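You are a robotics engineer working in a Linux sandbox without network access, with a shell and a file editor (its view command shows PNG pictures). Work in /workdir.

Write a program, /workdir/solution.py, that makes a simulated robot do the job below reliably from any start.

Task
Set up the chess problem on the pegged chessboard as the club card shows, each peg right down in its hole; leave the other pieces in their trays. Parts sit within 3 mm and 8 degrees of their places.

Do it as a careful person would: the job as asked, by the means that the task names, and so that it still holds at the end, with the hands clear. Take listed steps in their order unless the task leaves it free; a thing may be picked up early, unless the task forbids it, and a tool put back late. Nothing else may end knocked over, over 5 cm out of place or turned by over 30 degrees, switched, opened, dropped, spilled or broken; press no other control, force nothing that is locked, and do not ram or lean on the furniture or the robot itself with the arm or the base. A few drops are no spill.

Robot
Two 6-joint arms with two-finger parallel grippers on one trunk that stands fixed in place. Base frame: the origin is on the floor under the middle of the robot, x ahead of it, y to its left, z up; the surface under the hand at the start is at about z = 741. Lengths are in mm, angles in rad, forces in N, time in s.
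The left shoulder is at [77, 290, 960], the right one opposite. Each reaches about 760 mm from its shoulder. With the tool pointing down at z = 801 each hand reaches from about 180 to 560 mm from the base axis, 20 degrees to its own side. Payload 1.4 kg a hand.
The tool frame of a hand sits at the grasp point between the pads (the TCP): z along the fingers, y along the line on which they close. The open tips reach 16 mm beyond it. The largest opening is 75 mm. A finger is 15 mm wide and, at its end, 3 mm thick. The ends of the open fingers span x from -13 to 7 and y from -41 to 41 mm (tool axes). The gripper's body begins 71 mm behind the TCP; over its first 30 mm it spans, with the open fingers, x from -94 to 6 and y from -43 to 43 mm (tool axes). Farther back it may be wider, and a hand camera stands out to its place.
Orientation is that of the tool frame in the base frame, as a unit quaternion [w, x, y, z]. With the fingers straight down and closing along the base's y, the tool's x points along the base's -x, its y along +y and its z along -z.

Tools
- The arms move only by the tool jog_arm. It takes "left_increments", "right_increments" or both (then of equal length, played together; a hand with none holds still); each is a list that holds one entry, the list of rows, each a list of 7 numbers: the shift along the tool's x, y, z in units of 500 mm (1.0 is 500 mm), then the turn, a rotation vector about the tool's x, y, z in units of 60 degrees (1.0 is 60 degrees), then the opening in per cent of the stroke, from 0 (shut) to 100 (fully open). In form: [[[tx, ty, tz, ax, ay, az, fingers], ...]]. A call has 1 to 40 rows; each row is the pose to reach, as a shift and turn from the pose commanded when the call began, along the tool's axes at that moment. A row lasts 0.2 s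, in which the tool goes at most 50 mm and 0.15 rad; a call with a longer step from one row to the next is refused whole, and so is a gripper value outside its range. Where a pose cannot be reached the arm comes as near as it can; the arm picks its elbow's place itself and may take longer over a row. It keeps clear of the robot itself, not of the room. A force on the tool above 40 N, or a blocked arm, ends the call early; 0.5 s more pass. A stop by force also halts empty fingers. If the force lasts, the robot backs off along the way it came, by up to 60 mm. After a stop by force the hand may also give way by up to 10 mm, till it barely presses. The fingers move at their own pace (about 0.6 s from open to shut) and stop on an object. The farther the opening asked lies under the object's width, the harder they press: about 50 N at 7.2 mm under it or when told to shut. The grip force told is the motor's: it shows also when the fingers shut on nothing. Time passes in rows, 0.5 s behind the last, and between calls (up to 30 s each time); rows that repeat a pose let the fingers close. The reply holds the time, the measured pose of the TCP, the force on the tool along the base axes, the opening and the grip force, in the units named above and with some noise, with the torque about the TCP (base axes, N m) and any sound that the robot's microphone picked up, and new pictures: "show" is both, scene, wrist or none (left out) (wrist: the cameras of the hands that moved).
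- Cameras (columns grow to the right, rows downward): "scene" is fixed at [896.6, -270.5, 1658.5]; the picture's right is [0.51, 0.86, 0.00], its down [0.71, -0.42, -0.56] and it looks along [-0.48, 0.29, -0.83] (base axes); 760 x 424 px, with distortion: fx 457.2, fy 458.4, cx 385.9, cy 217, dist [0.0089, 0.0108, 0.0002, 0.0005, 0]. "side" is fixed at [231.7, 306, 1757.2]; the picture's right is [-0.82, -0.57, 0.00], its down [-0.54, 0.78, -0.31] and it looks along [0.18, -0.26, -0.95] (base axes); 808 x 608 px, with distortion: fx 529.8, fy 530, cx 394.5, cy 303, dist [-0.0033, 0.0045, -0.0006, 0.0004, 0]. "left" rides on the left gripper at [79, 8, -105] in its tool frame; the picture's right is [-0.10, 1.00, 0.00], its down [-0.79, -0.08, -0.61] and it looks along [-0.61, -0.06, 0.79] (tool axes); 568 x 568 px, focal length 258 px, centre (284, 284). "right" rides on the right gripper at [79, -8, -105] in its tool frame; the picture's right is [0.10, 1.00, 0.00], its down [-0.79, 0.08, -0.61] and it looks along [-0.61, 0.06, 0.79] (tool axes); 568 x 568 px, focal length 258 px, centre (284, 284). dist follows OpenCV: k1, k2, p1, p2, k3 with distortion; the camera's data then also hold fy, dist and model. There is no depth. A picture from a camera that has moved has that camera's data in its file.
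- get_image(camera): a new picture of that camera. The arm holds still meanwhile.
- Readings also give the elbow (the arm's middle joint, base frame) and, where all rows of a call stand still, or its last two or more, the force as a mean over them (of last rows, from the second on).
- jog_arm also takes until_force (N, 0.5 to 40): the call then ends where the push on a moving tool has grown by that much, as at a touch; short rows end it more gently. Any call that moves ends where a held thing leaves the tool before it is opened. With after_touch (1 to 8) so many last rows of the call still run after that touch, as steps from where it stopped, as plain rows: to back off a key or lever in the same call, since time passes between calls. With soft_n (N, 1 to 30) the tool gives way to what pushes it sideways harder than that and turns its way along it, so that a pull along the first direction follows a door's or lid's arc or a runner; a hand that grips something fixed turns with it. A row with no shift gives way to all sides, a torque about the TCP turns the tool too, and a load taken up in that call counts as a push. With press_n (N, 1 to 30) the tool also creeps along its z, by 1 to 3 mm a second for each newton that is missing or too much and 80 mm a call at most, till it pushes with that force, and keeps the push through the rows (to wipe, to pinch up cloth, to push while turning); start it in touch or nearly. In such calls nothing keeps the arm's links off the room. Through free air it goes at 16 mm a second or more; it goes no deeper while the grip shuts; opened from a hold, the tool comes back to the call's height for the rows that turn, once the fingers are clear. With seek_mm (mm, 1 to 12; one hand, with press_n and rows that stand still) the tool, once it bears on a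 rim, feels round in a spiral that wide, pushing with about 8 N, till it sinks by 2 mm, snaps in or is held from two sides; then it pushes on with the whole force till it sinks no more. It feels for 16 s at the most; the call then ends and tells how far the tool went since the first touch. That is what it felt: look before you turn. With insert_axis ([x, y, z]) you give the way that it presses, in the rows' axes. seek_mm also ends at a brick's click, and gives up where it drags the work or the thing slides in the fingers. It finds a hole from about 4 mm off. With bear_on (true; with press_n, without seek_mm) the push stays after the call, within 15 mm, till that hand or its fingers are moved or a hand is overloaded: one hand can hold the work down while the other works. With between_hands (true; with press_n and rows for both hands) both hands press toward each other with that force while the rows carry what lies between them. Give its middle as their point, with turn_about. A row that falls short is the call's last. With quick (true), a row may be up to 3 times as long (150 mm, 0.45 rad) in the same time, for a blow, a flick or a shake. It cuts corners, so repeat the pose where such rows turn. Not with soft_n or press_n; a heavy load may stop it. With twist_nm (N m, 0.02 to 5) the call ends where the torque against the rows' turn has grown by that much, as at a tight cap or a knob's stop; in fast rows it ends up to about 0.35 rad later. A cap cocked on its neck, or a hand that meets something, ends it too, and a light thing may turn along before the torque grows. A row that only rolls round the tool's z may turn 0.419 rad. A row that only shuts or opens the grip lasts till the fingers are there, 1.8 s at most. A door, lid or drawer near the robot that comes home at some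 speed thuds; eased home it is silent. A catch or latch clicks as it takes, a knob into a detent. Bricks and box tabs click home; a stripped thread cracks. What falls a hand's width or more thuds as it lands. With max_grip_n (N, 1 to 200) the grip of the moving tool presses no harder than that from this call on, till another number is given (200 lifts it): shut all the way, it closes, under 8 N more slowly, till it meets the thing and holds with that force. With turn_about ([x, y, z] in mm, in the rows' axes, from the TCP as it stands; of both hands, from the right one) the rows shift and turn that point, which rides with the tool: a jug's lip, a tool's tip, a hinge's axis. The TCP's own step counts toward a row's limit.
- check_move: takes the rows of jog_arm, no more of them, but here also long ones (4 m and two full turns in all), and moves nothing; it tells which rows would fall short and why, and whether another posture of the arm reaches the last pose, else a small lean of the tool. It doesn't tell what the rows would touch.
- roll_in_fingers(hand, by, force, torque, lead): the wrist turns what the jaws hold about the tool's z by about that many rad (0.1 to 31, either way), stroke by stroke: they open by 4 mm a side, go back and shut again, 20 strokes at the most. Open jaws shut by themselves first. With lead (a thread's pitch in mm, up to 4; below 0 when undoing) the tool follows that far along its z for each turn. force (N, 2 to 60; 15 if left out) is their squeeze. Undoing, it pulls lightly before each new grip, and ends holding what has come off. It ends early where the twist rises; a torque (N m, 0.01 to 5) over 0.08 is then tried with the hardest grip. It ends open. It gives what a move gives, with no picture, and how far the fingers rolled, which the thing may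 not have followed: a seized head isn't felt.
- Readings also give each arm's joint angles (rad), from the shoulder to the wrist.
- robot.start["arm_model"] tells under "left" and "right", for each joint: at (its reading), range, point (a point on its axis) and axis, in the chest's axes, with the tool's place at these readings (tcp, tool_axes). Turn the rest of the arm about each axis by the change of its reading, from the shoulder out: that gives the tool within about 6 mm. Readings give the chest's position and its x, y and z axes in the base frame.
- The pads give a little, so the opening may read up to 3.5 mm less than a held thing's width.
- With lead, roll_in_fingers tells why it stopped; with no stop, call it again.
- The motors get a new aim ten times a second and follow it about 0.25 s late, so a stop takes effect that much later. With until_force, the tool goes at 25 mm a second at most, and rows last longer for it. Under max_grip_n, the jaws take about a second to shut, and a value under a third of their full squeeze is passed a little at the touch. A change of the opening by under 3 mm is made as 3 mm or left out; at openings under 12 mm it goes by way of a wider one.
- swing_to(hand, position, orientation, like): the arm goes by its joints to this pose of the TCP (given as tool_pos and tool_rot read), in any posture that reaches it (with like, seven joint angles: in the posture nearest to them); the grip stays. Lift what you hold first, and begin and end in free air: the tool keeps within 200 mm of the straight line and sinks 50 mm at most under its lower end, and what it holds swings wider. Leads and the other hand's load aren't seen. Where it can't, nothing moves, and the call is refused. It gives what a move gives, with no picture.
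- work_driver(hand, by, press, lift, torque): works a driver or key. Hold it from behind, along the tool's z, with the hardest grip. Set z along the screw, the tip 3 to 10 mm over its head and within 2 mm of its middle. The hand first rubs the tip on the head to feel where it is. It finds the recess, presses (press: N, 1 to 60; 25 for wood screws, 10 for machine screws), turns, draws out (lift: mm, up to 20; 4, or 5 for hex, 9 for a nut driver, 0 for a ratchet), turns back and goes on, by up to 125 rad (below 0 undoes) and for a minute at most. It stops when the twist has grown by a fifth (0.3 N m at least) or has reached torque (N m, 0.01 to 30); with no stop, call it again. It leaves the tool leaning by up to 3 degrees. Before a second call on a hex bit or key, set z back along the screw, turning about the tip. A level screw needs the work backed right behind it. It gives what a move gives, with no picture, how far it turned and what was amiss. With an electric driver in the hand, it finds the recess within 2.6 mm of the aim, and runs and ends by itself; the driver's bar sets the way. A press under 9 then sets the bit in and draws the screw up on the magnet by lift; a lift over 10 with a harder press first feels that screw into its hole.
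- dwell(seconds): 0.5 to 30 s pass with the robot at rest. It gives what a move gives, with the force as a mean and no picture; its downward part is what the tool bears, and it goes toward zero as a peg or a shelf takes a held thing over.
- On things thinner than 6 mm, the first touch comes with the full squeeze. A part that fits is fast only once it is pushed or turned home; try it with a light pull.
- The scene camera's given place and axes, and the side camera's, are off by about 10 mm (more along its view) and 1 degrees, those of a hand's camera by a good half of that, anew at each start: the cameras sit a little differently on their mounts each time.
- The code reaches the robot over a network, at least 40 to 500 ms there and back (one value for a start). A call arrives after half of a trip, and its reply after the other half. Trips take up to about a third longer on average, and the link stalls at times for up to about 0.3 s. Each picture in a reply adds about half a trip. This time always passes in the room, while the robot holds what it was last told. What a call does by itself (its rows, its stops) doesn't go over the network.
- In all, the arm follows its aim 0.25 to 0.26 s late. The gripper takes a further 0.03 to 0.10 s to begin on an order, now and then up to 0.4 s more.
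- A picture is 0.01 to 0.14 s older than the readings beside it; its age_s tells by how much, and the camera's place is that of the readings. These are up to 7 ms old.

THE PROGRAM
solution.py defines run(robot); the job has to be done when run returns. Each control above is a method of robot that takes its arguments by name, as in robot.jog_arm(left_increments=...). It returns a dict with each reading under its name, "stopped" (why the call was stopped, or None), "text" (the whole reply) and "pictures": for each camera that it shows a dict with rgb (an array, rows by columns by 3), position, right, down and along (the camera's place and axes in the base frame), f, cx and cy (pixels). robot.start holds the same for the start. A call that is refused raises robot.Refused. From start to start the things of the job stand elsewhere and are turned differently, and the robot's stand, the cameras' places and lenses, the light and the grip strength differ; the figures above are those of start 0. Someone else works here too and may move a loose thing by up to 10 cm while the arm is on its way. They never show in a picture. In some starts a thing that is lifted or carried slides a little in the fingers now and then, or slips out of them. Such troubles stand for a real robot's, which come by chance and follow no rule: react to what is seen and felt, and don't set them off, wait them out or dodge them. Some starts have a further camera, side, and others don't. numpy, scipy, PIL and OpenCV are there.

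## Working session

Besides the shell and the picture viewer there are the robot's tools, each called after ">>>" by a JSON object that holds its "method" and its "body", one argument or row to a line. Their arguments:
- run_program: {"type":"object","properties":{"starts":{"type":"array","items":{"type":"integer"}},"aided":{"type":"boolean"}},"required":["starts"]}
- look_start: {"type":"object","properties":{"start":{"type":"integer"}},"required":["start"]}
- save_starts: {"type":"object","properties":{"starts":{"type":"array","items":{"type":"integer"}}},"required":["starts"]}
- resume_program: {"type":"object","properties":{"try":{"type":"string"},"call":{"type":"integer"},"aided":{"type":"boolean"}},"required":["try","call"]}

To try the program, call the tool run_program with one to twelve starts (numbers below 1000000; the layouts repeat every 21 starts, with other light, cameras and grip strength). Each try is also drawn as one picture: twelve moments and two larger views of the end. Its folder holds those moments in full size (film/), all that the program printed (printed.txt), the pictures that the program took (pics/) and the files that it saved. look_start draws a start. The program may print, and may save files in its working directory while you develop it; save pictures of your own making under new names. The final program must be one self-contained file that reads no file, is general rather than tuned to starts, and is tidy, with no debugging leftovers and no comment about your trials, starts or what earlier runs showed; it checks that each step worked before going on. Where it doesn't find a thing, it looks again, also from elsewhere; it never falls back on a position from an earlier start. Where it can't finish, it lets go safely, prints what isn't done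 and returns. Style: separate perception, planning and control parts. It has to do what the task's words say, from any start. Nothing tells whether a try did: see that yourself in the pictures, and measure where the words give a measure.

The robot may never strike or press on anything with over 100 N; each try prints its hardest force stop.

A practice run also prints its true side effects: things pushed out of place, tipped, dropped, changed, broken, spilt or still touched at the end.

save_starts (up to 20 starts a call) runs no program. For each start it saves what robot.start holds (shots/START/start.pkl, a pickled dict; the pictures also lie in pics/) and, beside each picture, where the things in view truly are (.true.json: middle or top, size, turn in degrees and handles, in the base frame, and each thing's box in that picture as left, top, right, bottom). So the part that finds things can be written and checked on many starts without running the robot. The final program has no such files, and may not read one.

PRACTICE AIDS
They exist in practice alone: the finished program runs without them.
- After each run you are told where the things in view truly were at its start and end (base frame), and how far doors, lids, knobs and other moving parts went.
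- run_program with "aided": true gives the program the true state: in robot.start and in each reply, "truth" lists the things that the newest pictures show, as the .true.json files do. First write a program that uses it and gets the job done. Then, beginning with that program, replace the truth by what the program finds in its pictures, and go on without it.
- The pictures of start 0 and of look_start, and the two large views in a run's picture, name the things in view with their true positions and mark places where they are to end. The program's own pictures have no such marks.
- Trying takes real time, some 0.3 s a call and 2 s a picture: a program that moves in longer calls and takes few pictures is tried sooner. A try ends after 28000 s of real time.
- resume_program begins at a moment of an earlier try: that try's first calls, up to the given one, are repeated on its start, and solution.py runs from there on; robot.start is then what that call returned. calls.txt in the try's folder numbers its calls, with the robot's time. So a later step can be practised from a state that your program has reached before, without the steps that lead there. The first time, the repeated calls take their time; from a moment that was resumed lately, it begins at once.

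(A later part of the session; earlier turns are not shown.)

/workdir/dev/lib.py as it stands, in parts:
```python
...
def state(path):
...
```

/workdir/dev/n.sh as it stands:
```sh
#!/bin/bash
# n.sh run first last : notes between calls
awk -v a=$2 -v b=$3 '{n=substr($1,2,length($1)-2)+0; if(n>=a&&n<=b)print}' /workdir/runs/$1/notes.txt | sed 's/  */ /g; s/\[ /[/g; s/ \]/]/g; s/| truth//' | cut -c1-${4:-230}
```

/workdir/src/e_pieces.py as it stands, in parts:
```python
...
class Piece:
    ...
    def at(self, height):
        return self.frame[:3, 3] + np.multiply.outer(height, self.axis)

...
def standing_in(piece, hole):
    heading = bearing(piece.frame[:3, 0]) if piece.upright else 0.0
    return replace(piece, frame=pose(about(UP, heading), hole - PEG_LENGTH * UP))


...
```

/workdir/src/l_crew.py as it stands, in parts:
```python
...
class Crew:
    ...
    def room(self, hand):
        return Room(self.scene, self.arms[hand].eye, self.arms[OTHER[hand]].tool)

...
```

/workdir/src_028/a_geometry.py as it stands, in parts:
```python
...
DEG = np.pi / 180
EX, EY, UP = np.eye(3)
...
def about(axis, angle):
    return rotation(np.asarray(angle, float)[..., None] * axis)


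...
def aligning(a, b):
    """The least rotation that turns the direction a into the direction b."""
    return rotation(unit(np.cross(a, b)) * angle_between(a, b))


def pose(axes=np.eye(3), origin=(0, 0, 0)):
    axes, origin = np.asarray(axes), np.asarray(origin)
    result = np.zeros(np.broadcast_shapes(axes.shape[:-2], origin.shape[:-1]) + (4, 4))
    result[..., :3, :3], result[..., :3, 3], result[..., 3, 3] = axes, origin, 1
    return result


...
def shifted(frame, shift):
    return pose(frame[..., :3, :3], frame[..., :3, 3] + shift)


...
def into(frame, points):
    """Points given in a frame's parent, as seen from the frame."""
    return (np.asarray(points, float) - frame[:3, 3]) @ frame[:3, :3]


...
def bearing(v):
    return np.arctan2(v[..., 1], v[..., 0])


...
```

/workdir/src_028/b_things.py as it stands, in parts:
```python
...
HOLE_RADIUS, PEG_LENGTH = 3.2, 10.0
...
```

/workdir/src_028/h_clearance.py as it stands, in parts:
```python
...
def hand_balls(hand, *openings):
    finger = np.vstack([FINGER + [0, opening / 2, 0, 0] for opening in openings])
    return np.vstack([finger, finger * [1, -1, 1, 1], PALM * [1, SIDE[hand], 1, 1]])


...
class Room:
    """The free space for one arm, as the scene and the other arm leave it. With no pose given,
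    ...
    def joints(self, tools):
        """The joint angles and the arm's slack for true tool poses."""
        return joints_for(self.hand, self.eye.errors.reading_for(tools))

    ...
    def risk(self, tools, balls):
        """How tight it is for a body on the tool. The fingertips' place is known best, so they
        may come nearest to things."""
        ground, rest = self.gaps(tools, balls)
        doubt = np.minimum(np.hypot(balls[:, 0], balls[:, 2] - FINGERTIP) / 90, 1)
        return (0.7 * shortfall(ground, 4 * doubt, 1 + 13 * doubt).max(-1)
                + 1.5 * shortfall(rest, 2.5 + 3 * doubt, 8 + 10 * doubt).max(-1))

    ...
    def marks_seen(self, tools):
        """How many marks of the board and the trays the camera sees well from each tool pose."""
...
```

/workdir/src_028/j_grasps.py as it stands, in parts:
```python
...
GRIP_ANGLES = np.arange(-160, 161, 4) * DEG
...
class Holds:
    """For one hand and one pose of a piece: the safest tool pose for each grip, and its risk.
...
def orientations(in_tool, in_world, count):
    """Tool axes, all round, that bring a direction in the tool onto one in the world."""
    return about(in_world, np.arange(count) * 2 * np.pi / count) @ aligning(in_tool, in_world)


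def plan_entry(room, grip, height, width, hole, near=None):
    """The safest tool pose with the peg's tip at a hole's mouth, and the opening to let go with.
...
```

```bash
cd /workdir; f(){ sed 's/  */ /g; s/\[ /[/g; s/ \]/]/g; s/| truth//' | cut -c1-230; }; echo == 123; dev/n.sh 029_start123 55 150 220 | grep -v "found\|locate" | head -40; for s in 118 131; do echo == $s; grep -B7 -A6 "SETBACK" runs/029_start$s/notes.txt | f; done; for s in 111 117; do echo == $s; grep -B3 -A5 "SETBACK" runs/029_start$s/notes.txt | f; done
```

```text
== 123
[56] ADVANCE e8 0 surprises 0 cpu 63
[64] PLAN H black rook [499.1 -330.2 768.2] tilt 0 head -108  d[0.2 0.4 -2.8] tilt 0 @64 risk 2.4 right s 40 open 34 [495.8 -334. 787.7] tilt 52 head 48 roll 0 skew 0 pad [-1.1 -0. 5.4] to [683.6 25.1 775.9]
[66] aim 0.53/0.49/0.50/0.48/0.43/0.50/0.46/0.50/0.50/0.44/0.42/0.44/0.51/0.49/0.74/0.70 shift [0.3 0.9 1.3] togo [3.4 -0.2 -56.3] lead [1.9 0.9 1.5]
[68] aim 0.69 shift [0.2 1. 1.5] togo [-1.6 0.5 -25.7] lead [1. 0.8 0.7]
[72] aim 0.72 shift [-0.3 1.1 1.8] togo [-0.9 -0.7 0.8] lead [-0.1 1.1 -0.2]
[76] held 0.77/0.77 open 15.5 pivot [-2.7 0.3 6.] gamma 54 out 0 dtip [-1. 0.3 -0.3] tilt 1  d[0.6 1.4 -1.1] tilt 0 @76
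[76] SETBACK the black rook can't be set in as it is held
[76] RECOVER the black rook can't be set in as it is held
[84] laid black rook [349.3 23.5 752.2] tilt 79 head 119  d[-0.9 -1.6 1.2] tilt 92 @84
[84] ADVANCE e8 1 surprises 0 cpu 76
[89] PLAN H black rook [350.4 25. 750.5] tilt 93 head 119  d[0.2 0. -0.5] tilt 92 @89 risk 2.9 right s 40 open 41 [339.8 42.4 761.1] tilt -32 head 135 roll 1 skew -15 pad [-3.3 -0. 11.4] to [683.6 25.1 775.9]
[92] aim 0.84/0.83 shift [0.1 0.1 0.] togo [2. -0.9 -53.5] lead [1.9 -0.2 2.9]
[94] aim 0.80 shift [0.2 0.6 -0.1] togo [-0.5 0.9 -28.1] lead [1.5 0.3 0.]
[99] aim 0.72 shift [-1.1 2. -0.4] togo [-0.1 2.2 0.1] lead [1.9 1.3 -0.4]
[102] aim 0.76 shift [-1.8 2.6 -0.2] togo [-0.8 0.2 0.6] lead [1.2 -0.1 0.3]
[106] held 0.82/0.83 open 15.6 pivot [-2.1 0.2 12.6] gamma 60 out -2 dtip [1.2 1.6 1.1] tilt 93  d[0.2 1. -0.3] tilt 92 @106
[108] held 0.77/0.77 open 15.6 pivot [-2.9 0.2 14.5] gamma 61 out -2 dtip [-0.7 0. 1.7] tilt 5 tip [1.4 -3.4 35.]  d[2.4 0.4 -1.2] tilt 4 @108
[112] held 0.78/0.80 open 15.6 pivot [-1.8 0.1 11.9] gamma 59 out -2 dtip [0.6 -0.3 -1.9] tilt 4 tip [-3. -3.7 14.4]  d[-0.5 -1. -0.7] tilt 4 @112
[112] SETBACK the black rook can't be set in as it is held
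[112] RECOVER the black rook can't be set in as it is held
[120] laid black rook [348.9 25.4 751.6] tilt 87 head 120  d[1.7 2.3 0.6] tilt 92 @120
[120] ADVANCE e8 2 surprises 0 cpu 103
[125] PLAN T black rook [347.2 22.9 750.1] tilt 93 head 120  d[-0. -0.1 -0.9] tilt 92 @125 risk 3.0 left s 40 open 34 [337.9 38.7 760.6] tilt 1 head -60 roll 0 skew 0 pad [-1.1 -0. 11.4] to [372.1 163.2 750.1]
[127] aim 0.86/0.84 shift [-0.1 -0.1 -0.3] togo [-0.3 1.2 -60.4] lead [-0.3 0.3 -0.6]
[129] aim 0.79 shift [0.1 -0.2 -0.4] togo [1.1 -1.5 -29.1] lead [1.4 -0.5 -1.7]
[137] aim 0.70 shift [0. -0.4 -0.5] togo [-1. -0.4 0.3] lead [-0.1 -1.3 -0.3]
[141] held 0.67/0.67 open 15.7 pivot [-1.4 -0.2 11.5] gamma -92 out 0 dtip [-0.3 -0.4 0.1] tilt 93  d[0.2 -1.2 -1.8] tilt 92 @141
[147] laid black rook [373. 162.6 750.6] tilt 93 head -120  d[0.7 0.8 -0.4] tilt 92 @147
[147] ADVANCE e8 3 surprises 0 cpu 130
== 118
[304] seated 0.73 black pawn [627.1 -139.2 772.7] tilt 0 head 0  d[0.7 1.1 0.7] tilt 0 @304
[304] ADVANCE h6 0 surprises 0 cpu 125
[314] PLAN T white knight [543.1 142. 753.2] tilt 97 head -159  d[0.9 -0.5 0.2] tilt 97 @314 risk 8.3 left s 4.0 open 10 [561.2 148.9 768.9] tilt 21 head 21 roll 0 skew -0 pad [3.9 0. 12.5] to [330.7 -92.5 748.8]
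[316] aim 0.82/0.83 shift [-0.2 0. 0.2] togo [0.4 1. -55.8] lead [-0.1 0. 0.]
[318] aim 0.79 shift [0. 0.1 0.1] togo [2.1 0.9 -23.] lead [1.2 0.6 -0.5]
[323] aim 0.74 shift [-0.2 -0. 0.1] togo [-0.9 0.1 0.2] lead [-0.2 -1.3 -1.5]
[327] held 0.77/0.78 open 4.7 pivot [4.8 0. 11.7] gamma -73 out 0 dtip [1. -0. -0.6] tilt 94  d[0.9 0.1 0.7] tilt 96 @327
[329] SETBACK the left arm stopped short (stopped in row 7 (left hand): the held thing left the tool; the commanded pose is now the measured one)
[329] RECOVER the left arm stopped short (stopped in row 7 (left hand): the held thing left the tool; the commanded pose is now the measured one)
[329] LOSE lay white knight [460.3 6.5 792.1] tilt 96 head 164  d[-40.8 -39. 22.1] tilt 97 @329
[330] ADVANCE h6 1 surprises 0 cpu 184
[338] found white knight [500.2 45.3 771.4] tilt 96 head 167  d[-1. -0.2 1.4] tilt 97 @338
[338] ADVANCE h6 2 surprises 0 cpu 193
[342] PLAN H white knight [500.3 45.1 770.8] tilt 98 head 168  d[-0.8 -0.4 0.8] tilt 97 @342 risk 3.3 right s 35 open 44 [484.6 49.6 782.6] tilt -42 head 151 roll -2 skew 15 pad [-4.6 -0. 13.9] to [593.3 -164.7 777.4]
== 131
[499] seated 0.82 white knight [467.9 114.3 777.4] tilt 0 head 0  d[0.4 1.1 0.4] tilt 0 @499
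[499] ADVANCE h8 0 surprises 0 cpu 244
[509] PLAN T black king [628.7 -185.6 753.4] tilt 93 head -131  d[0.3 -0.2 -0.6] tilt 93 @509 risk 5.0 right s 41 open 32 [621.5 -192.7 766.9] tilt 28 head 34 roll 1 skew -15 pad [3.4 0. 13.9] to [345.4 109.9 749.4]
[511] aim 0.80/0.73 shift [0.3 0.3 0.3] togo [0.8 1.9 -53.4] lead [-0.3 1.5 0.2]
[513] aim 0.68 shift [0.5 0.9 0.2] togo [-1.1 1.7 -24.9] lead [-0.6 1.2 -1.7]
[517] aim 0.69 shift [-0.6 1.1 -0.2] togo [-1.1 -0.7 1.4] lead [0.7 1.1 -0.1]
[521] aim 0.73 shift [-0.5 1. -0.3] togo [0.2 -0.5 1.9] lead [0.2 1.4 4.3]
[523] SETBACK the right arm stopped short (stopped in row 3 (right hand): the held thing left the tool; the commanded pose is now the measured one)
[523] RECOVER the right arm stopped short (stopped in row 3 (right hand): the held thing left the tool; the commanded pose is now the measured one)
[524] ADVANCE h8 1 surprises 0 cpu 265
[532] PLAN T black king [632. -184.9 753.3] tilt 93 head -132  d[0.5 -0.2 -0.7] tilt 93 @532 risk 5.3 right s 41 open 38 [624.6 -192. 766.7] tilt 29 head 33 roll 1 skew -15 pad [3.4 0. 13.9] to [345.4 109.9 749.4]
[534] aim 0.82/0.72 shift [0.6 0.5 0.2] togo [0.8 -0.1 -56.] lead [0.2 -1. -1.4]
[536] aim 0.73 shift [0.9 0.8 0.] togo [0.6 1.5 -22.7] lead [0.4 0.2 -0.4]
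[543] locate r aim False [0. 0. 0. 0. 0. 0.]
== 111
[405] ADVANCE d5 0 surprises 0 cpu 217
[415] PLAN T white queen [686.8 287.2 754.2] tilt 92 head 30  d[-0.4 -0.2 -0.8] tilt 92 @415 risk 4.1 left s 40 open 31 [689.8 288.9 765.3] tilt 40 head 30 roll -0 skew 0 pad [2.4 -0. 12.9] to [329.1 152.1 750.]
[417] LOSE aim white queen [686.8 287.2 754.2] tilt 92 head 30  d[-20.5 -96.6 -0.8] tilt 92 @417
[417] SETBACK things round the white queen aren't where they were
[417] RECOVER 0.86/0.10/0.11 things round the white queen aren't where they were
[418] ADVANCE d5 1 surprises 0 cpu 242
[426] found white queen [707. 383.7 753.7] tilt 92 head 50  d[-0.3 -0.1 -1.3] tilt 92 @426
[426] ADVANCE d5 2 surprises 0 cpu 244
[434] PLAN T white queen [706.7 383.2 753.9] tilt 92 head 50  d[-0.5 -0.5 -1.1] tilt 92 @434 risk 5.7 left s 53.5 open 30 [715.8 397.1 765.4] tilt 44 head 35 roll -1 skew 15 pad [3.4 -0. 13.9] to [329.1 152.1 750.]
== 117
[150] aim 0.81/0.82 shift [0.4 -1.6 -0.1] togo [-0.9 -2.9 -57.2] lead [-0.4 -1.9 -0.3]
[152] aim 0.79 shift [0.7 -1.7 0.6] togo [-0.1 -0.2 -27.6] lead [-0.1 -1.2 -0.9]
[155] locate l aim True [-4.1 3.2 -7.5 -0.3 -0.2 0.1]
[155] SETBACK things round the black pawn aren't where they were
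[155] RECOVER 0.24 things round the black pawn aren't where they were
[156] ADVANCE h7 1 surprises 0 cpu 131
[166] PLAN H black pawn [485.8 -70.6 765.2] tilt 1 head -120  d[0.6 -0.3 0.2] tilt 0 @166 risk 1.3 left s 33 open 30 [481.2 -69.9 781.7] tilt 44 head -13 roll 1 skew 0 pad [-1.1 0. 5.4] to [650.2 62.7 772.7]
[169] aim 0.81/0.73 shift [1.2 -0.1 -0.3] togo [2.1 1.2 -59.2] lead [2.2 0.1 -0.5]
[171] aim 0.74 shift [1.7 -0.1 0.] togo [0. 0.8 -29.2] lead [1.6 -0.1 -1.9]
```

```bash
cd /workdir; cat src/j_grasps.py
```

```text
# ======================================================================================
# Planning: grips, and the stops of a piece on its way to its square.
#
# A grip is known by its height on the piece and by its angle: the tool's tilt at which the
# held piece is upright. Far squares are reached only with a large tilt, and a lying piece
# can seldom be taken at such an angle. So it may have to be stood in a spare hole and
# gripped anew there, and before that to be laid down on the table another way round.
# ======================================================================================

GRIP_HEIGHTS = {"king": (54, 41, 26), "queen": (53.5, 40, 26), "bishop": (41, 34, 26),
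                "rook": (40, 35, 26), "pawn": (33, 30, 27), "knight": (35, 30, 25)}
GRIP_ANGLES = np.arange(-160, 161, 4) * DEG
GRIP_DEPTHS = {12.0: 0.0, 8.0: 0.03, 6.0: 0.1, 4.5: 0.3, 3.5: 0.7}  # From the fingertips, with their risks.
LEEWAYS = {9.0: 0.0, 6.0: 0.15, 3.5: 0.5, 2.0: 1.0}  # Between each open pad and the piece, with their risks.
ON_PEG = 4.0  # The height at which pads take the peg.
MOST_LEAN = 22 * DEG
RUN_UP = 5.0  # From the fingers to the piece as a push begins.


def lean_risk(shape, lean):
    """The risk of setting a leaning peg into its hole and letting it swing upright in the fingers."""
    most = MOST_LEAN if shape.round else 0.6 * MOST_LEAN
    return 1.8 * shortfall(-np.abs(lean), -most, -3 * DEG)


def pad_points(axes, depth):
    """Where on the pads (tool frame) to hold a piece: near their lowest corner."""
    inset = min(depth, 8.0)
    x = np.interp(axes[..., 2, 0], [-0.35, 0.35], [TIP_FRONT - inset, TIP_BACK + 0.5 * inset])
    return np.multiply.outer(x, EX) + (FINGERTIP - depth) * UP


def beyond_pad(points):
    """How far points (tool frame) lie outside the pads' outline."""
    x, z = points[..., 0], points[..., 2] - FINGERTIP
    return np.maximum(np.maximum(z, x - TIP_FRONT), 0.64 * z - 0.77 * (x - TIP_BACK))


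def resting_axes(piece):
    """The piece's axes; if it lies, rolled so that y is level."""
    if piece.upright:
        return piece.frame[:3, :3]
    across = unit(np.cross(UP, piece.axis) + 1e-6 * piece.frame[:3, 1])
    return np.c_[np.cross(across, piece.axis), across, piece.axis]


def lying_at(piece, spot, heading):
    axes = about(UP, heading) @ about(EY, piece.shape.resting_tilt) @ about(UP, np.pi / 2)
    frame = pose(axes, spot - axes[:, 2] * piece.shape.length / 2)
    return replace(piece, frame=shifted(frame, UP * (spot[2] - out_of(frame, piece.shape.corners)[:, 2].min())))


@dataclass
class Hold:
    """A way for a hand to take a piece."""
    hand: str
    tool: np.ndarray  # In the piece's frame.
    height: float
    opening: float


class Holds:
    """For one hand and one pose of a piece: the safest tool pose for each grip, and its risk.
    A piece that is only thought to be there may be turned about its axis at will."""

    def __init__(self, room, piece, real):
        self.room, self.piece, self.real = room, piece, real
        self.heights = *GRIP_HEIGHTS[piece.shape.kind], piece.shape.length / 2, ON_PEG
        self.risk = np.full((len(self.heights), len(GRIP_ANGLES)), np.inf)
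        self.tools, self.openings = np.zeros(self.risk.shape + (4, 4)), np.zeros(self.risk.shape)
        if norm(level(piece.middle - shoulder(room.hand))) < 760:
            *body_rows, end_row, peg_row = range(len(self.heights))
            skews = np.array([0, 15, -15, 30, -30, 45, -45] if real and not piece.upright else [0]) * DEG
            for row, skew in itertools.product(body_rows, skews):
                self._try_body(row, skew)
            if not piece.upright:
                self._try_ends(end_row)
                for skew in skews[:5]:
                    self._try_peg(peg_row, skew)

    def _orientations(self, skew):
        """Tool axes with the fingers pointing downward, each with its column, roll and risk."""
        rolls, risks = np.arange(0, 360, 12) * DEG, np.zeros(30)
        if not self.piece.upright:
            aside = np.array([0, 7, -7, 14, -14] if self.real else [0]) * DEG
            rolls, risks = np.r_[aside, aside + np.pi], np.tile(0.8 * (aside / (14 * DEG))**2, 2)
        which, columns = np.indices((len(rolls), len(GRIP_ANGLES))).reshape(2, -1)
        axes = resting_axes(self.piece) @ about(EX, skew) @ facing(rolls[which], GRIP_ANGLES[columns])
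        risks = risks[which] + (skew / (30 * DEG))**2
        if self.real and not self.piece.shape.round:
            off_flank = np.arccos(np.abs(unit(level(axes[:, :, 1] @ self.piece.frame[:3, :3]))[:, 1]).clip(0, 1))
            risks += np.interp(off_flank / DEG, [0, 25, 45, 70, 90], [0, 0.15, 1.0, 0.4, 0.3])
        downward = axes[:, 2, 2] < -0.5
        return axes[downward], columns[downward], risks[downward]

    def _try_body(self, row, skew):
        piece, height = self.piece, self.heights[row]
        axes, columns, risks = self._orientations(skew)
        width = piece.shape.width_at(height)
        for depth, depth_risk in GRIP_DEPTHS.items():
            tools = pose(axes, piece.at(height) - (axes @ pad_points(axes, depth)[..., None])[..., 0])
            foot = carried(inverse(tools), piece.at([15.0])) + np.cross(piece.axis @ axes, EY)[:, None] * [[-6], [6]]
            basic = risks + 0.3 * row + depth_risk + shortfall(beyond_pad(foot).min(1), 0.5, 2.5)
            basic += self.room.posture_risk(tools, 10 if piece.upright else 40)
            for leeway, leeway_risk in LEEWAYS.items():
                opening = width / np.cos(skew) + 24 * abs(np.tan(skew)) + 2 * leeway
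                self._rate(row, columns, tools, basic + leeway_risk, opening, width)

    def _try_ends(self, row):
        """The grip between peg's tip and top. It serves only for laying down, so its columns stand not for
        angles but for the side that the hand comes from."""
        piece, length, corners = self.piece, self.piece.shape.length, self.piece.shape.corners
        ends = piece.at(np.array([0, length]))
        ends[1, 2] = out_of(piece.frame, corners[corners[:, 2] > length - 0.5])[:, 2].max() - 1.5
        heading, tilt = lattice([-90, 90], np.arange(-32, 65, 4))[:, :2].T * DEG
        axes, middle = facing(bearing(piece.axis) + heading, tilt), level(piece.middle) + ends[:, 2].min() * UP
        for depth, depth_risk in GRIP_DEPTHS.items():
            tools = pose(axes, middle - (axes @ pad_points(axes, depth)[..., None])[..., 0])
            basic = 0.3 * row + depth_risk + shortfall(-beyond_pad(carried(inverse(tools), ends)).max(1), 1.5, 4.0)
            basic += self.room.posture_risk(tools, 40)
            for leeway, leeway_risk in LEEWAYS.items():
                opening = min(length + 2 * leeway, FULL_OPENING)
                self._rate(row, (heading > 0).astype(int), tools, basic + leeway_risk, opening, length)

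    def _try_peg(self, row, skew):
        """The grip by the peg, which needs no more room than the piece's foot. It serves only for laying down."""
        piece, width = self.piece, self.piece.shape.width_at(ON_PEG)
        axes, columns, risks = self._orientations(skew)
        for depth, height in itertools.product((7.0, 4.5), ON_PEG - np.arange(0, 7, 1.5)):
            tools = pose(axes, piece.at(height) - (axes @ pad_points(axes, depth)[..., None])[..., 0])
            basic = risks + 0.3 * row + shortfall(-beyond_pad(carried(inverse(tools), piece.at([ON_PEG])))[:, 0], 0.5, 3.0)
            basic += self.room.posture_risk(tools, 40) + 0.5 * (GRIP_ANGLES[columns] < 0)
            for leeway, leeway_risk in list(LEEWAYS.items())[1:]:
                opening = width / np.cos(skew) + 8 * abs(np.tan(skew)) + 2 * leeway
                self._rate(row, columns, tools, basic + leeway_risk, opening, width)

    def _brushing_risk(self, tools, opening):
        fingers = hand_balls(self.room.hand, opening)[:2 * len(FINGER)]
        return 0.3 * shortfall((self.piece.gap(carried(tools, fingers)) - fingers[:, 3]).min(1), 1.5, 4.0)

    def _blindness_risk(self, tools):
        return 1.5 * self.room.hidden_share(tools, self.piece.core[::3])**2

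    def _rate(self, row, columns, tools, basic, opening, width):
        """Enters the tool poses that beat their column's best, trying the likeliest first."""
        measures = (partial(self.room.catching_risk, opening=opening), partial(self._brushing_risk, opening=opening),
                    self._blindness_risk, partial(self.room.risk, balls=hand_balls(self.room.hand, opening + 1, width)))
        order = np.lexsort((basic, columns))
        ranks = np.arange(len(order)) - np.searchsorted(columns[order], columns[order])
        for batch in (order[ranks < 2], order[ranks >= 2]):
            risks = basic[batch]
            for measure in measures:
                hopeful = risks < self.risk[row, columns[batch]] - 0.02
                batch, risks = batch[hopeful], risks[hopeful]
                risks += measure(tools[batch]) if len(batch) else 0
            for k, risk in zip(batch, risks):
                cell = row, columns[k]
                if risk < self.risk[cell]:
                    self.risk[cell], self.tools[cell], self.openings[cell] = risk, tools[k], opening

    @cached_property
    def putting_risk(self):
        """The risk of bringing the piece into this pose, for each grip that it comes in. At angles
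        below zero, the piece's head and the fingers hide its peg from the camera."""
        risk = self.risk - 0.3 * np.arange(len(self.heights))[:, None]
        if self.piece.upright:
            risk[0] = (risk[0] + lean_risk(self.piece.shape, GRIP_ANGLES[:, None] - GRIP_ANGLES)).min(1)
            risk += np.interp(GRIP_ANGLES / DEG, [-20, 0, 16], [2.5, 0.3, 0.0])
        return risk

    def hold(self, cell):
        return Hold(self.room.hand, inverse(self.piece.frame) @ self.tools[cell], self.heights[cell[0]],
                    self.openings[cell])


@dataclass
class Route:
    """The next move of a piece, to a hole or onto the table, and the risk of its whole way."""
    risk: float = np.inf
    hold: Hold = None
    stop: Piece = None


class Router:
    """Finds the safest way of one piece to a hole, with up to two stops between."""

    MOVE_RISK = 1.0

    def __init__(self, scene, eyes, piece, ignore=()):
        self.scene, self.piece, self.tables = scene, piece, {}
        self.rooms = {eye.hand: Room(scene, eye, ignore=[piece, *ignore]) for eye in eyes}

    def holds(self, stop, hand):
        if (stop, hand) not in self.tables:
            self.tables[stop, hand] = Holds(self.rooms[hand], stop, stop is self.piece)
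        return self.tables[stop, hand]

    @property
    def taking_risk(self):
        return min(self.holds(self.piece, hand).risk.min() for hand in HANDS)

    def onward(self, start, goals):
        """The best move from one pose to any of some others, each given with the risk left there."""
        best = Route()
        for hand, (goal, rest) in itertools.product(HANDS, sorted(goals.items(), key=lambda entry: entry[1])):
            taking = self.holds(start, hand)
            if taking.risk.min() + self.MOVE_RISK + rest < best.risk:
                risks = taking.risk + self.holds(goal, hand).putting_risk + self.MOVE_RISK + rest
                if risks.min() < best.risk:
                    best = Route(risks.min(), taking.hold(np.unravel_index(risks.argmin(), risks.shape)), goal)
        return best

    def _is_free(self, spot, radius):
        return all(norm(level(other.middle - spot)) > radius for other in self.rooms["left"].pieces)

    @cached_property
    def spare_holes(self):
        """The piece stood in some free holes along the board's near edge."""
        holes = sorted(map(self.scene.board.hole, SQUARES), key=lambda hole: hole @ self.scene.board.away)[:8]
        holes = np.array(sorted(holes, key=lambda hole: hole[1]))[[0, 2, 5, 7]]
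        holes = np.vstack([holes, holes + 2 * SQUARE * self.scene.board.away])
        holes = holes[cdist(holes, [self.scene.board.hole(square) for square in self.scene.problem]).min(1) > 5]
        return [standing_in(self.piece, hole) for hole in holes if self._is_free(hole, 50)]

    @cached_property
    def table_spots(self):
        """The piece laid on the table in front of the board, in several places and directions."""
        board = self.scene.board
        spots = [board.frame[:3, 3] - (BOARD_HALF + 85) * board.away + aside * np.cross(UP, board.away)
                 for aside in (-70, 70)]
        return [lying_at(self.piece, spot, heading * DEG) for spot in spots if self._is_free(spot, 85)
                for heading in range(0, 360, 30)]

    def route_to(self, goals):
        """The best route to any of some poses."""
        goals = dict.fromkeys(goals, 0.0)
        best = self.onward(self.piece, goals)
        least = self.taking_risk + 2 * self.MOVE_RISK
        for stops in (self.spare_holes, self.table_spots):
            if best.risk > least:
                goals.update({stop: self.onward(stop, goals).risk for stop in stops if stop not in goals})
                best = self.onward(self.piece, goals)
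            least += 0.7
        return best


@dataclass
class Shove:
    """A push with the shut fingers that brings a lying piece to where it can be taken."""
    risk: float = np.inf
    hold: Hold = None
    stroke: np.ndarray = None


def shoved(piece, height, stroke):
    """A lying piece after a push. Pushed aside near an end, it swings round its other end; a round one
    swings less, since it rolls."""
    ends, turn = (PEG_LENGTH + 3, GRIP_HEIGHTS[piece.shape.kind][0]), np.zeros(3)
    if height in ends:
        lever = level(piece.at(height) - piece.at(sum(ends) - height))
        turn = turn_of(aligning(lever, lever + stroke)) * (0.4 if piece.shape.round else 1.0)
    return piece.moved(np.r_[stroke, turn], piece.at(height))


def plan_push(room, piece, height, stroke):
    """The risk and the start pose of the safest push against a lying piece. The fingers have to
    meet it low down, or they ride up over it."""
    heading, tilt, lift = lattice(np.arange(0, 360, 15) * DEG, np.arange(-16, 57, 8) * DEG, [1.5, 4, 7, 10, 13, 14.5]).T
    axes, balls, way = facing(bearing(stroke) + heading, tilt), hand_balls(room.hand, 0.0), unit(stroke)
    tips, floor = balls[balls[:, 2] > -20], out_of(piece.frame, piece.shape.corners)[:, 2].min()
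    bottom = (axes[:, 2] @ tips[:, :3].T - tips[:, 3]).min(1)
    tools = pose(axes, level(piece.at(height) - 30 * way - axes[:, :, 2] * FINGERTIP) + np.outer(floor + lift - bottom, UP))
    tools = tools[joints_for(room.hand, tools)[1] > -40]

    def apart(tools):
        return (piece.gap(carried(tools, tips)) - tips[:, 3]).min(1)

    for _ in range(5):
        tools = shifted(tools, np.outer(apart(tools), way))
    steepness = (apart(shifted(tools, 3 * UP)) - apart(tools)) / 3
    risks = shortfall(-steepness, -0.75, -0.05) * norm(stroke) / 12 + shortfall(-apart(tools), -1.0, -0.5)
    tools, risks = shifted(tools, -RUN_UP * way)[risks < 2], risks[risks < 2]
    if not len(tools):
        return np.inf, None
    along = [shifted(tools, share * (stroke + RUN_UP * way)) for share in np.linspace(0, 1, 2 + int(norm(stroke) / 15))]
    risks += np.max([room.posture_risk(poses, 40) + room.risk(poses, balls) for poses in along], axis=0)
    risks += 0.3 * shortfall(np.min([apart(shifted(tools, rise * UP)) for rise in (0, 4, 8)], axis=0), 1.0, 3.5)
    return risks.min(), tools[risks.argmin()]


def pushes_on(scene, piece):
    """Heights on a lying piece with directions to push it in: aside, endwise, and endwise along its tray."""
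    head, across = GRIP_HEIGHTS[piece.shape.kind][0], resting_axes(piece)[:, 1]
    tray = min(scene.trays, key=lambda tray: tray.gap(piece.middle))
    pushes = [(height, side * across) for height in (PEG_LENGTH + 3, PEG_LENGTH + 0.3 * head, head) for side in (1, -1)]
    for way in (unit(level(piece.axis)), max(DICE @ tray.frame[:3, :3].T, key=lambda way: way @ level(piece.axis))):
        pushes += [(0.0, way), (piece.shape.length, -way)]
    return pushes


def plan_shove(scene, rooms, piece):
    """The shove after which a lying piece is most safely taken; its risk includes that."""

    def wall_gap(lying):
        return scene.ground_gap(out_of(lying.frame, piece.shape.corners) + 2 * UP, 3.0).min()

    best, rooms = Shove(), [room for room in rooms if norm(piece.middle - shoulder(room.hand)) < 780]
    for room, (height, way) in itertools.product(rooms, pushes_on(scene, piece)):
        distance = norm(level(piece.middle - shoulder(room.hand)))
        for length in (10, 18, 32, 50):
            after = shoved(piece, height, length * way)
            if (wall_gap(shoved(piece, height, (length + 3) * way)) < min(wall_gap(piece) - 0.5, 0.5)
                    or room.piece_gap(out_of(after.frame, piece.shape.corners), 0.0).min() < min(length / 2, 12)):
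                break
            risk, tool = plan_push(room, piece, height, length * way)
            risk += max(norm(level(after.middle - shoulder(room.hand))) - max(distance, 590), 0) / 4
            if risk < best.risk:
                risk += min(Holds(room, after, True).risk.min() + length / 100, 5 - length / 30)
            if risk < best.risk:
                best = Shove(risk, Hold(room.hand, inverse(piece.frame) @ tool, height, 0.0), (length + RUN_UP) * way)
    return best


# ======================================================================================
# Planning: putting down a held piece. `grip` is the piece as it lies in the tool's frame.
# ======================================================================================

def orientations(in_tool, in_world, count):
    """Tool axes, all round, that bring a direction in the tool onto one in the world."""
    return about(in_world, np.arange(count) * 2 * np.pi / count) @ aligning(in_tool, in_world)


def plan_entry(room, grip, height, width, hole, near=None):
    """The safest tool pose with the peg's tip at a hole's mouth, and the opening to let go with.
    The tool keeps these axes till the piece is home. None if there is no such pose."""
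    best, least, load = None, np.inf, balls_of([grip])
    tip, pivot, leans = grip.at(0.0), grip.at(height), np.arange(-24, 25, 4) * DEG
    for lean in sorted(leans, key=abs):
        axes = orientations(about(EY, lean) @ grip.axis, UP, 45)
        entry, home = pose(axes, hole - axes @ tip), pose(axes, hole + (height - PEG_LENGTH) * UP - axes @ pivot)
        basic = np.minimum(lean_risk(grip.shape, lean), 2.5) + abs(lean) + np.maximum(
            room.posture_risk(entry, 3), room.posture_risk(home, 10))
        if near is not None:
            basic += angle_between(axes[:, :, 1], near[:3, 1])
        basic += shortfall((room.piece_gap(carried(entry, load), load[:, 3]) - load[:, 3]).min(1), 0, 6)
        basic += 3 * room.hidden_share(entry, hole + np.outer([2, 10, 18, 26], UP))**2
        for leeway, leeway_risk in ((6.0, 0.0), (3.5, 0.3)):
            fit, opening = np.flatnonzero(basic + leeway_risk < least), width + 2 * leeway
            if len(fit):
                risks = basic[fit] + leeway_risk + np.maximum(
                    room.risk(shifted(entry[fit], -3 * UP), hand_balls(room.hand, width)),
                    room.risk(home[fit], hand_balls(room.hand, width, opening)))
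                if risks.min() < least:
                    best, least = (entry[fit[risks.argmin()]], opening), risks.min()
    return best


def plan_laying(room, grip, width, stops):
    """The safest tool pose that lays the held piece down like one of some stops, or None."""
    balls, tools, risks = hand_balls(room.hand, width, width + 12), [], []
    for stop, pitch in itertools.product(stops, np.array([0, 6, -6, 14, -14, 30, -30]) * DEG):
        axes = orientations(grip.axis, about(resting_axes(stop)[:, 1], pitch) @ stop.axis, 90)
        axes = axes[(np.abs(axes[:, 2, 1]) < 0.1) & (axes[:, 2, 2] < 0)]
        lowest = (axes[:, 2] @ out_of(grip.frame, grip.shape.corners).T).min(1)
        drop = np.maximum(lowest - (axes[:, 2] @ balls[:, :3].T - balls[:, 3]).min(1) + 0.7, 0)
        tools.extend(pose(axes, level(stop.middle - axes @ grip.middle) + np.outer(TABLE + drop - lowest, UP)))
        risks.extend(0.15 * drop + 3 * abs(pitch))
    if not tools:
        return None
    tools = np.array(tools)
    risks += room.posture_risk(tools, 40) + room.risk(tools, balls)
    return tools[risks.argmin()] if np.isfinite(risks.min()) else None
```

```bash
cd /workdir; sed -n 62,170p src/h_clearance.py; cat src/i_paths.py; ls runs/029_start123/state*
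```

```text
    """The free space for one arm, as the scene and the other arm leave it. With no pose given,
    the other arm is taken to be somewhere about its parking place."""

    LINK_RADIUS, BETWEEN_ARMS = 45.0, 45.0

    def __init__(self, scene, eye, other_tool=None, ignore=()):
        self.scene, self.eye, self.hand = scene, eye, eye.hand
        self.pieces = [piece for piece in scene.pieces if piece not in ignore] + list(filter(scene.is_seated, scene.lost))
        other, margin = OTHER[self.hand], self.BETWEEN_ARMS
        if other_tool is None:
            other_tool, margin = parked(scene, other), 2 * margin
        links = link_middles(other, other_tool)
        self.other = np.vstack([placed(other_tool, hand_balls(other, FULL_OPENING)[::-3], margin),
                                np.c_[links, np.full(len(links), self.LINK_RADIUS + margin)]])

    def joints(self, tools):
        """The joint angles and the arm's slack for true tool poses."""
        return joints_for(self.hand, self.eye.errors.reading_for(tools))

    def within_reach(self, tools):
        """The tool poses, drawn a little toward the shoulder where the arm would fall short."""
        inward = unit(level(shoulder(self.hand) - tools[..., :3, 3]))
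        for _ in range(4):
            tools = shifted(tools, np.clip(4 - self.joints(tools)[1], 0, 8)[..., None] * inward)
        return tools

    def within_width(self, tools, balls, margin):
        """The tool poses, drawn inward where a body on the tool would near the free space's sides."""
        for side in HANDS:
            beyond = (SIDE[side] * carried(tools, balls)[..., 1] + balls[:, 3]).max(-1) - free_width(self.scene, side)
            tools = shifted(tools, np.outer(np.clip(beyond + margin, 0, 60), -SIDE[side] * EY))
        return tools

    def wall_gap(self, points):
        """How far points stay from the robot's trunk, the furniture, the card and the other arm."""
        gap = norm(np.maximum(points[..., ::2] - TRUNK_EDGE, 0)) - 20
        for side in HANDS:
            gap = np.minimum(gap, free_width(self.scene, side) - SIDE[side] * points[..., 1])
        if self.scene.board is not None:
            local = points - self.scene.board.frame[:3, 3]
            to_card = np.maximum((165 - local[..., 0]) * 0.88 + local[..., 2] * 0.48, np.abs(local[..., 1]) - 290)
            gap = np.minimum(gap, to_card)
        near = points[..., 2] > (self.other[:, 2] - self.other[:, 3]).min() - 90
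        gap[near] = np.minimum(gap[near], (cdist(self.other[:, :3], points[near]) - self.other[:, 3:]).min(0))
        return gap

    def piece_gap(self, points, radii):
        flat, radii = points.reshape(-1, 3), np.broadcast_to(radii, points.shape[:-1]).ravel()
        gap = np.full(len(flat), 1e3)
        for piece in self.pieces:
            near = np.flatnonzero(cdist([piece.middle], flat)[0] < radii + piece.shape.length / 2 + 35)
            gap[near] = np.minimum(gap[near], piece.gap(flat[near]))
        return gap.reshape(points.shape[:-1])

    def gaps(self, tools, balls):
        """For tool poses: how far each ball on the tool stays from the ground, and from all else."""
        points, radii = carried(tools, balls), balls[:, 3]
        links = self.wall_gap(link_middles(self.hand, tools)[..., 1::3, :]).min(-1, keepdims=True)
        rest = np.minimum(self.piece_gap(points, radii), self.wall_gap(points)) - radii
        return self.scene.ground_gap(points) - radii, np.minimum(rest, links - self.LINK_RADIUS)

    def gap(self, tools, balls):
        return np.minimum(*self.gaps(tools, balls)).min(-1)

    def risk(self, tools, balls):
        """How tight it is for a body on the tool. The fingertips' place is known best, so they
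        may come nearest to things."""
        ground, rest = self.gaps(tools, balls)
        doubt = np.minimum(np.hypot(balls[:, 0], balls[:, 2] - FINGERTIP) / 90, 1)
        return (0.7 * shortfall(ground, 4 * doubt, 1 + 13 * doubt).max(-1)
                + 1.5 * shortfall(rest, 2.5 + 3 * doubt, 8 + 10 * doubt).max(-1))

    def catching_risk(self, tools, opening):
        """The risk that the fingers land on the rack or a rim, or drag it along as they shut."""
        return shortfall(self.scene.ground_gap(carried(tools, finger_edges(opening)), 3.0).min(-1), 1.2, 4.5)

    def posture_risk(self, tools, lookout):
        """The risk of nearing the arm's limits, of a wrist that is turned far, of seeing few
        landmarks from a lookout's height above the pose, and of repeating what has failed."""
        joints, slack = joints_for(self.hand, tools)
        near = slack > -60
        if near.any():
            slack[near] = self.joints(tools[near])[1]
        tilt = -np.arcsin(tools[:, 2, 0].clip(-1, 1))
        repeating = sum(np.exp(-np.sum(((tools - failed) / [0.5, 0.5, 0.5, 30])**2, axis=(1, 2)))
                        for failed in self.scene.failed_poses)
        return (shortfall(slack, 7, 40) + 0.03 * joints[:, 5]**2 + 0.15 * ((tilt - 12 * DEG) / (35 * DEG))**2
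                + 0.6 * shortfall(self.marks_seen(shifted(tools, lookout * UP)), 0, 9) + 0.7 * repeating)

    def hidden_share(self, tools, points):
        """The share of some points that the pieces hide from the camera at each tool pose."""
        return behind_balls((tools @ self.eye.mount)[..., :3, 3], points, balls_of(self.pieces)).mean(-1)

    def marks_seen(self, tools):
        """How many marks of the board and the trays the camera sees well from each tool pose."""
        cameras, marks = tools @ self.eye.mount, self.scene.marks()
        local = carried(inverse(cameras), marks)
        aside, down, ahead = np.abs(local[..., 0]), local[..., 1], local[..., 2]
        return np.sum((np.maximum(aside, -down) < 1.05 * ahead) & (down < np.maximum(aside - 0.3 * ahead, 0))
                      & (cameras[:, 2, 3:] - marks[:, 2] > 0.22 * norm(local)) & (ahead < 400), axis=1)


def shortfall(value, needed, wanted):
    """Zero from the wanted value on, one at the needed value, infinite below it."""
    return np.where(value < needed, np.inf, np.clip((wanted - value) / (wanted - needed), 0, 1)**2)
# ======================================================================================
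# Planning: ways and viewpoints.
# ======================================================================================

OVER_ANY_PIECE = 105.0  # The TCP's height at which the fingers clear even a piece not yet seen.


def straight(start, end, step, turn=0.12):
    """Poses along the straight way to the end, at most a step (mm) and a turn apart."""
    twist = twist_between(start, end)
    count = int(max(norm(twist[:3]) / step, norm(twist[3:]) / turn)) + 1
    return twisted(start, np.arange(1, count + 1)[:, None] / count * twist)


def plan_way(room, start, end, balls, margin):
    """True tool poses from start to end: by the joints, and only as high as it takes to clear
    everything by the margin. None if there is no such way."""
    first, last = (room.joints(tool)[0] for tool in (start, end))
    count = 2 + int(max(norm(end[:3, 3] - start[:3, 3]) / 12, np.abs(last - first).max() / 0.05))
    way = room.eye.errors.true_pose(tool_at(room.hand, np.linspace(first, last, count)))
    way[0], way[-1] = start, end
    way = room.within_width(way, balls, margin + 1)
    lifts, blocked = np.zeros(count), np.ones(count, bool)
    while blocked.any():
        if lifts.max() > 200:
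            return None
        lacking = margin - room.gap(shifted(way, np.outer(lifts, UP))[blocked], balls)
        lifts[blocked] += np.where(lacking > 0, np.clip(lacking, 3, 20), 0)
        blocked[blocked] = lacking > 0
    apart = np.abs(np.subtract.outer(np.arange(count), np.arange(count)))
    way = shifted(way, np.outer((lifts - 5 * np.maximum(apart - 1, 0)).max(1), UP))
    way = room.within_reach(way)
    if room.joints(way[1:])[1].min() < 0 or room.gap(way, balls).min() < margin / 2:
        return None
    return np.concatenate([way, end[None]])


def way_out(room, tool, balls):
    """The short straight shift along which a hand gains the most room."""
    shifts = 35 * BALL_CORNERS[BALL_CORNERS[:, 2] >= 0]
    gaps = sum(room.gap(shifted(tool, share * shifts), balls) for share in (0.15, 0.3, 0.6, 1.0))
    return shifts[np.argmax(gaps + 20 * np.minimum(room.joints(shifted(tool, shifts))[1], 2))]


def overviews(hand):
    """Tool poses high over the table, from the hand's own side inward; then further ones."""
    return [mirrored(hand, pose(facing(heading * DEG, tilt * DEG), [x, y, TABLE + height]))
            for x, y, height, heading, tilt in (
                (420, 310, 280, 10, 18), (425, 200, 280, -8, 18), (430, 100, 265, -22, 22), (450, 0, 230, -40, 30),
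                (500, 60, 180, -30, 25), (520, 180, 230, 0, 25), (480, 300, 250, -20, 22), (360, 180, 250, 0, 8))]


def viewpoints(room, target, distance, margin, aside=0.0):
    """Reachable, free tool poses from which the camera sees a target clear of the fingers, by
    some angle aside from the picture's middle."""
    radial = bearing(target - shoulder(room.hand))
    heading, tilt, pitch = lattice(np.arange(-120, 121, 15), np.arange(-30, 56, 10), [8, 22]).T * DEG
    axes = facing(radial + heading, tilt)
    rays = facing(radial + heading, tilt + pitch) @ [0, np.sin(aside), np.cos(aside)]
    tools = pose(axes, target - distance * rays - axes @ room.eye.mount[:3, 3])
    tools = tools[room.joints(tools)[1] > 15]
    return tools[room.gap(tools, hand_balls(room.hand, FULL_OPENING)) > margin] if len(tools) else tools


def best_viewpoint(room, target, distance, heading, elevation, near):
    """Of the viewpoints, the one that looks most nearly along a heading and down by an elevation
    and is soon reached from the pose `near`; from farther off if need be."""
    for extra in (0, 30, 60, 100, 160):
        tools = viewpoints(room, target, distance + extra, 25.0)
        tools = tools[tools[:, 2, 3] > TABLE + OVER_ANY_PIECE]
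        if len(tools):
            rays = target - (tools @ room.eye.mount)[:, :3, 3]
            effort = np.abs(joints_for(room.hand, tools)[0] - joints_for(room.hand, near)[0]).max(1)
            return tools[np.argmin(angle_between(rays, facing(heading, np.pi / 2 - elevation)[:, 2]) + 0.08 * effort)]
    return None


def best_lookout(room, piece, other_eye, cover):
    """The viewpoint with the best sight of an upright piece: past the other pieces and a cover of
    balls, with no piece of its colour behind it, and across the sight line of another eye."""
    target, marks = piece.at(15.0), piece.at([8.0, 15.0, 22.0, 29.0])
    tools = np.concatenate([viewpoints(room, target, distance, 40.0, aside * DEG)
                            for distance in (190, 230, 280, 340, 420) for aside in (0, -25, 25)])
    if not len(tools):
        return None
    rays = (tools @ room.eye.mount)[:, :3, 3] - target
    alike = [other for other in room.pieces if other.colour == piece.colour]
    hidden = np.maximum(behind_balls(target + rays, marks, np.vstack([cover, balls_of(room.pieces)]) + [0, 0, 0, 2]),
                        0.5 * behind_balls(target - rays, marks, balls_of(alike) + [0, 0, 0, 5])).mean(-1)
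    across = np.sin(angle_between(rays, other_eye - target))
    return tools[np.argmin(2 * hidden + 2 * (1 - across) + norm(rays) / 250 + 4 * (unit(rays)[:, 2] - 0.52)**2
                           + shortfall(room.marks_seen(tools), 0, 15))]
runs/029_start123/state_120.pk
runs/029_start123/state_147.pk
runs/029_start123/state_195.pk
runs/029_start123/state_223.pk
runs/029_start123/state_263.pk
runs/029_start123/state_317.pk
runs/029_start123/state_379.pk
runs/029_start123/state_413.pk
runs/029_start123/state_464.pk
runs/029_start123/state_496.pk
runs/029_start123/state_540.pk
runs/029_start123/state_56.pk
runs/029_start123/state_567.pk
runs/029_start123/state_625.pk
runs/029_start123/state_84.pk
```

```bash
cd /workdir/dev; export OMP_NUM_THREADS=1 OPENBLAS_NUM_THREADS=1; cat > q60.py <<'E'
from lib import *
c,st=state('029_start123/state_84');S=c.scene
p=[p for p in S.pieces if p.name==('black','rook')][0];S.pieces.remove(p);S.failed_poses=[]
hole=S.board.hole('e8');room=Room(S,c.arms['right'].eye)
H=Holds(room,standing_in(p,hole),False)
for k in np.flatnonzero(np.isfinite(H.risk[0])):
    T=H.tools[0,k];print(round(GRIP_ANGLES[k]/DEG),round(H.risk[0,k],2),into(T,standing_in(p,hole).at(40)),round(bearing(-T[:3,0])/DEG),room.joints(T)[1].round())
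for g,piv in ((54,[-2.7,.3,6]),(52,[-1.1,0,5.4]),(59,[-1.8,0,11.9])):
    ax=np.array([-np.sin(g*DEG),0,-np.cos(g*DEG)]);grip=replace(p,frame=pose(aligning(UP,ax),np.array(piv)-40*ax))
    print(g,piv,plan_entry(room,grip,40,15.5,hole) is not None)
    for lean in np.arange(-16,17,8)*DEG:
        axes = orientations(about(EY, lean) @ grip.axis, UP, 45);tip,pivot=grip.at(0.),grip.at(40)
        entry, home = pose(axes, hole - axes @ tip), pose(axes, hole + (40 - PEG_LENGTH) * UP - axes @ pivot)
        sl=np.minimum(room.joints(entry)[1],room.joints(home)[1]);k=sl.argmax()
        print('  ',round(lean/DEG),'slack',sl.max().round(),'marks',room.marks_seen(shifted(entry,3*UP))[k],room.marks_seen(shifted(home,10*UP))[k],'room',room.risk(home[k:k+1],hand_balls('right',15.5,22.5)))
E
python q60.py
```

```text
56 1.17 [ 0.9  0.  11.4] 24 11.0
60 2.27 [ 3.4  0.  13.9] 48 13.0
54 [-2.7, 0.3, 6] False
   -16 slack -66.0 marks 20 21 room [0.]
   -8 slack -31.0 marks 19 19 room [0.]
   0 slack 3.0 marks 16 16 room [0.12]
   8 slack 26.0 marks 8 7 room [inf]
   16 slack 43.0 marks 0 0 room [inf]
52 [-1.1, 0, 5.4] True
   -16 slack -76.0 marks 22 21 room [0.]
   -8 slack -40.0 marks 20 20 room [0.]
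   0 slack -6.0 marks 17 15 room [0.]
   8 slack 19.0 marks 12 10 room [inf]
   16 slack 38.0 marks 2 1 room [inf]
59 [-1.8, 0, 11.9] True
   -16 slack -44.0 marks 21 20 room [0.]
   -8 slack -9.0 marks 18 19 room [0.]
   0 slack 22.0 marks 13 13 room [inf]
   8 slack 42.0 marks 3 2 room [inf]
   16 slack 56.0 marks 0 0 room [inf]
```

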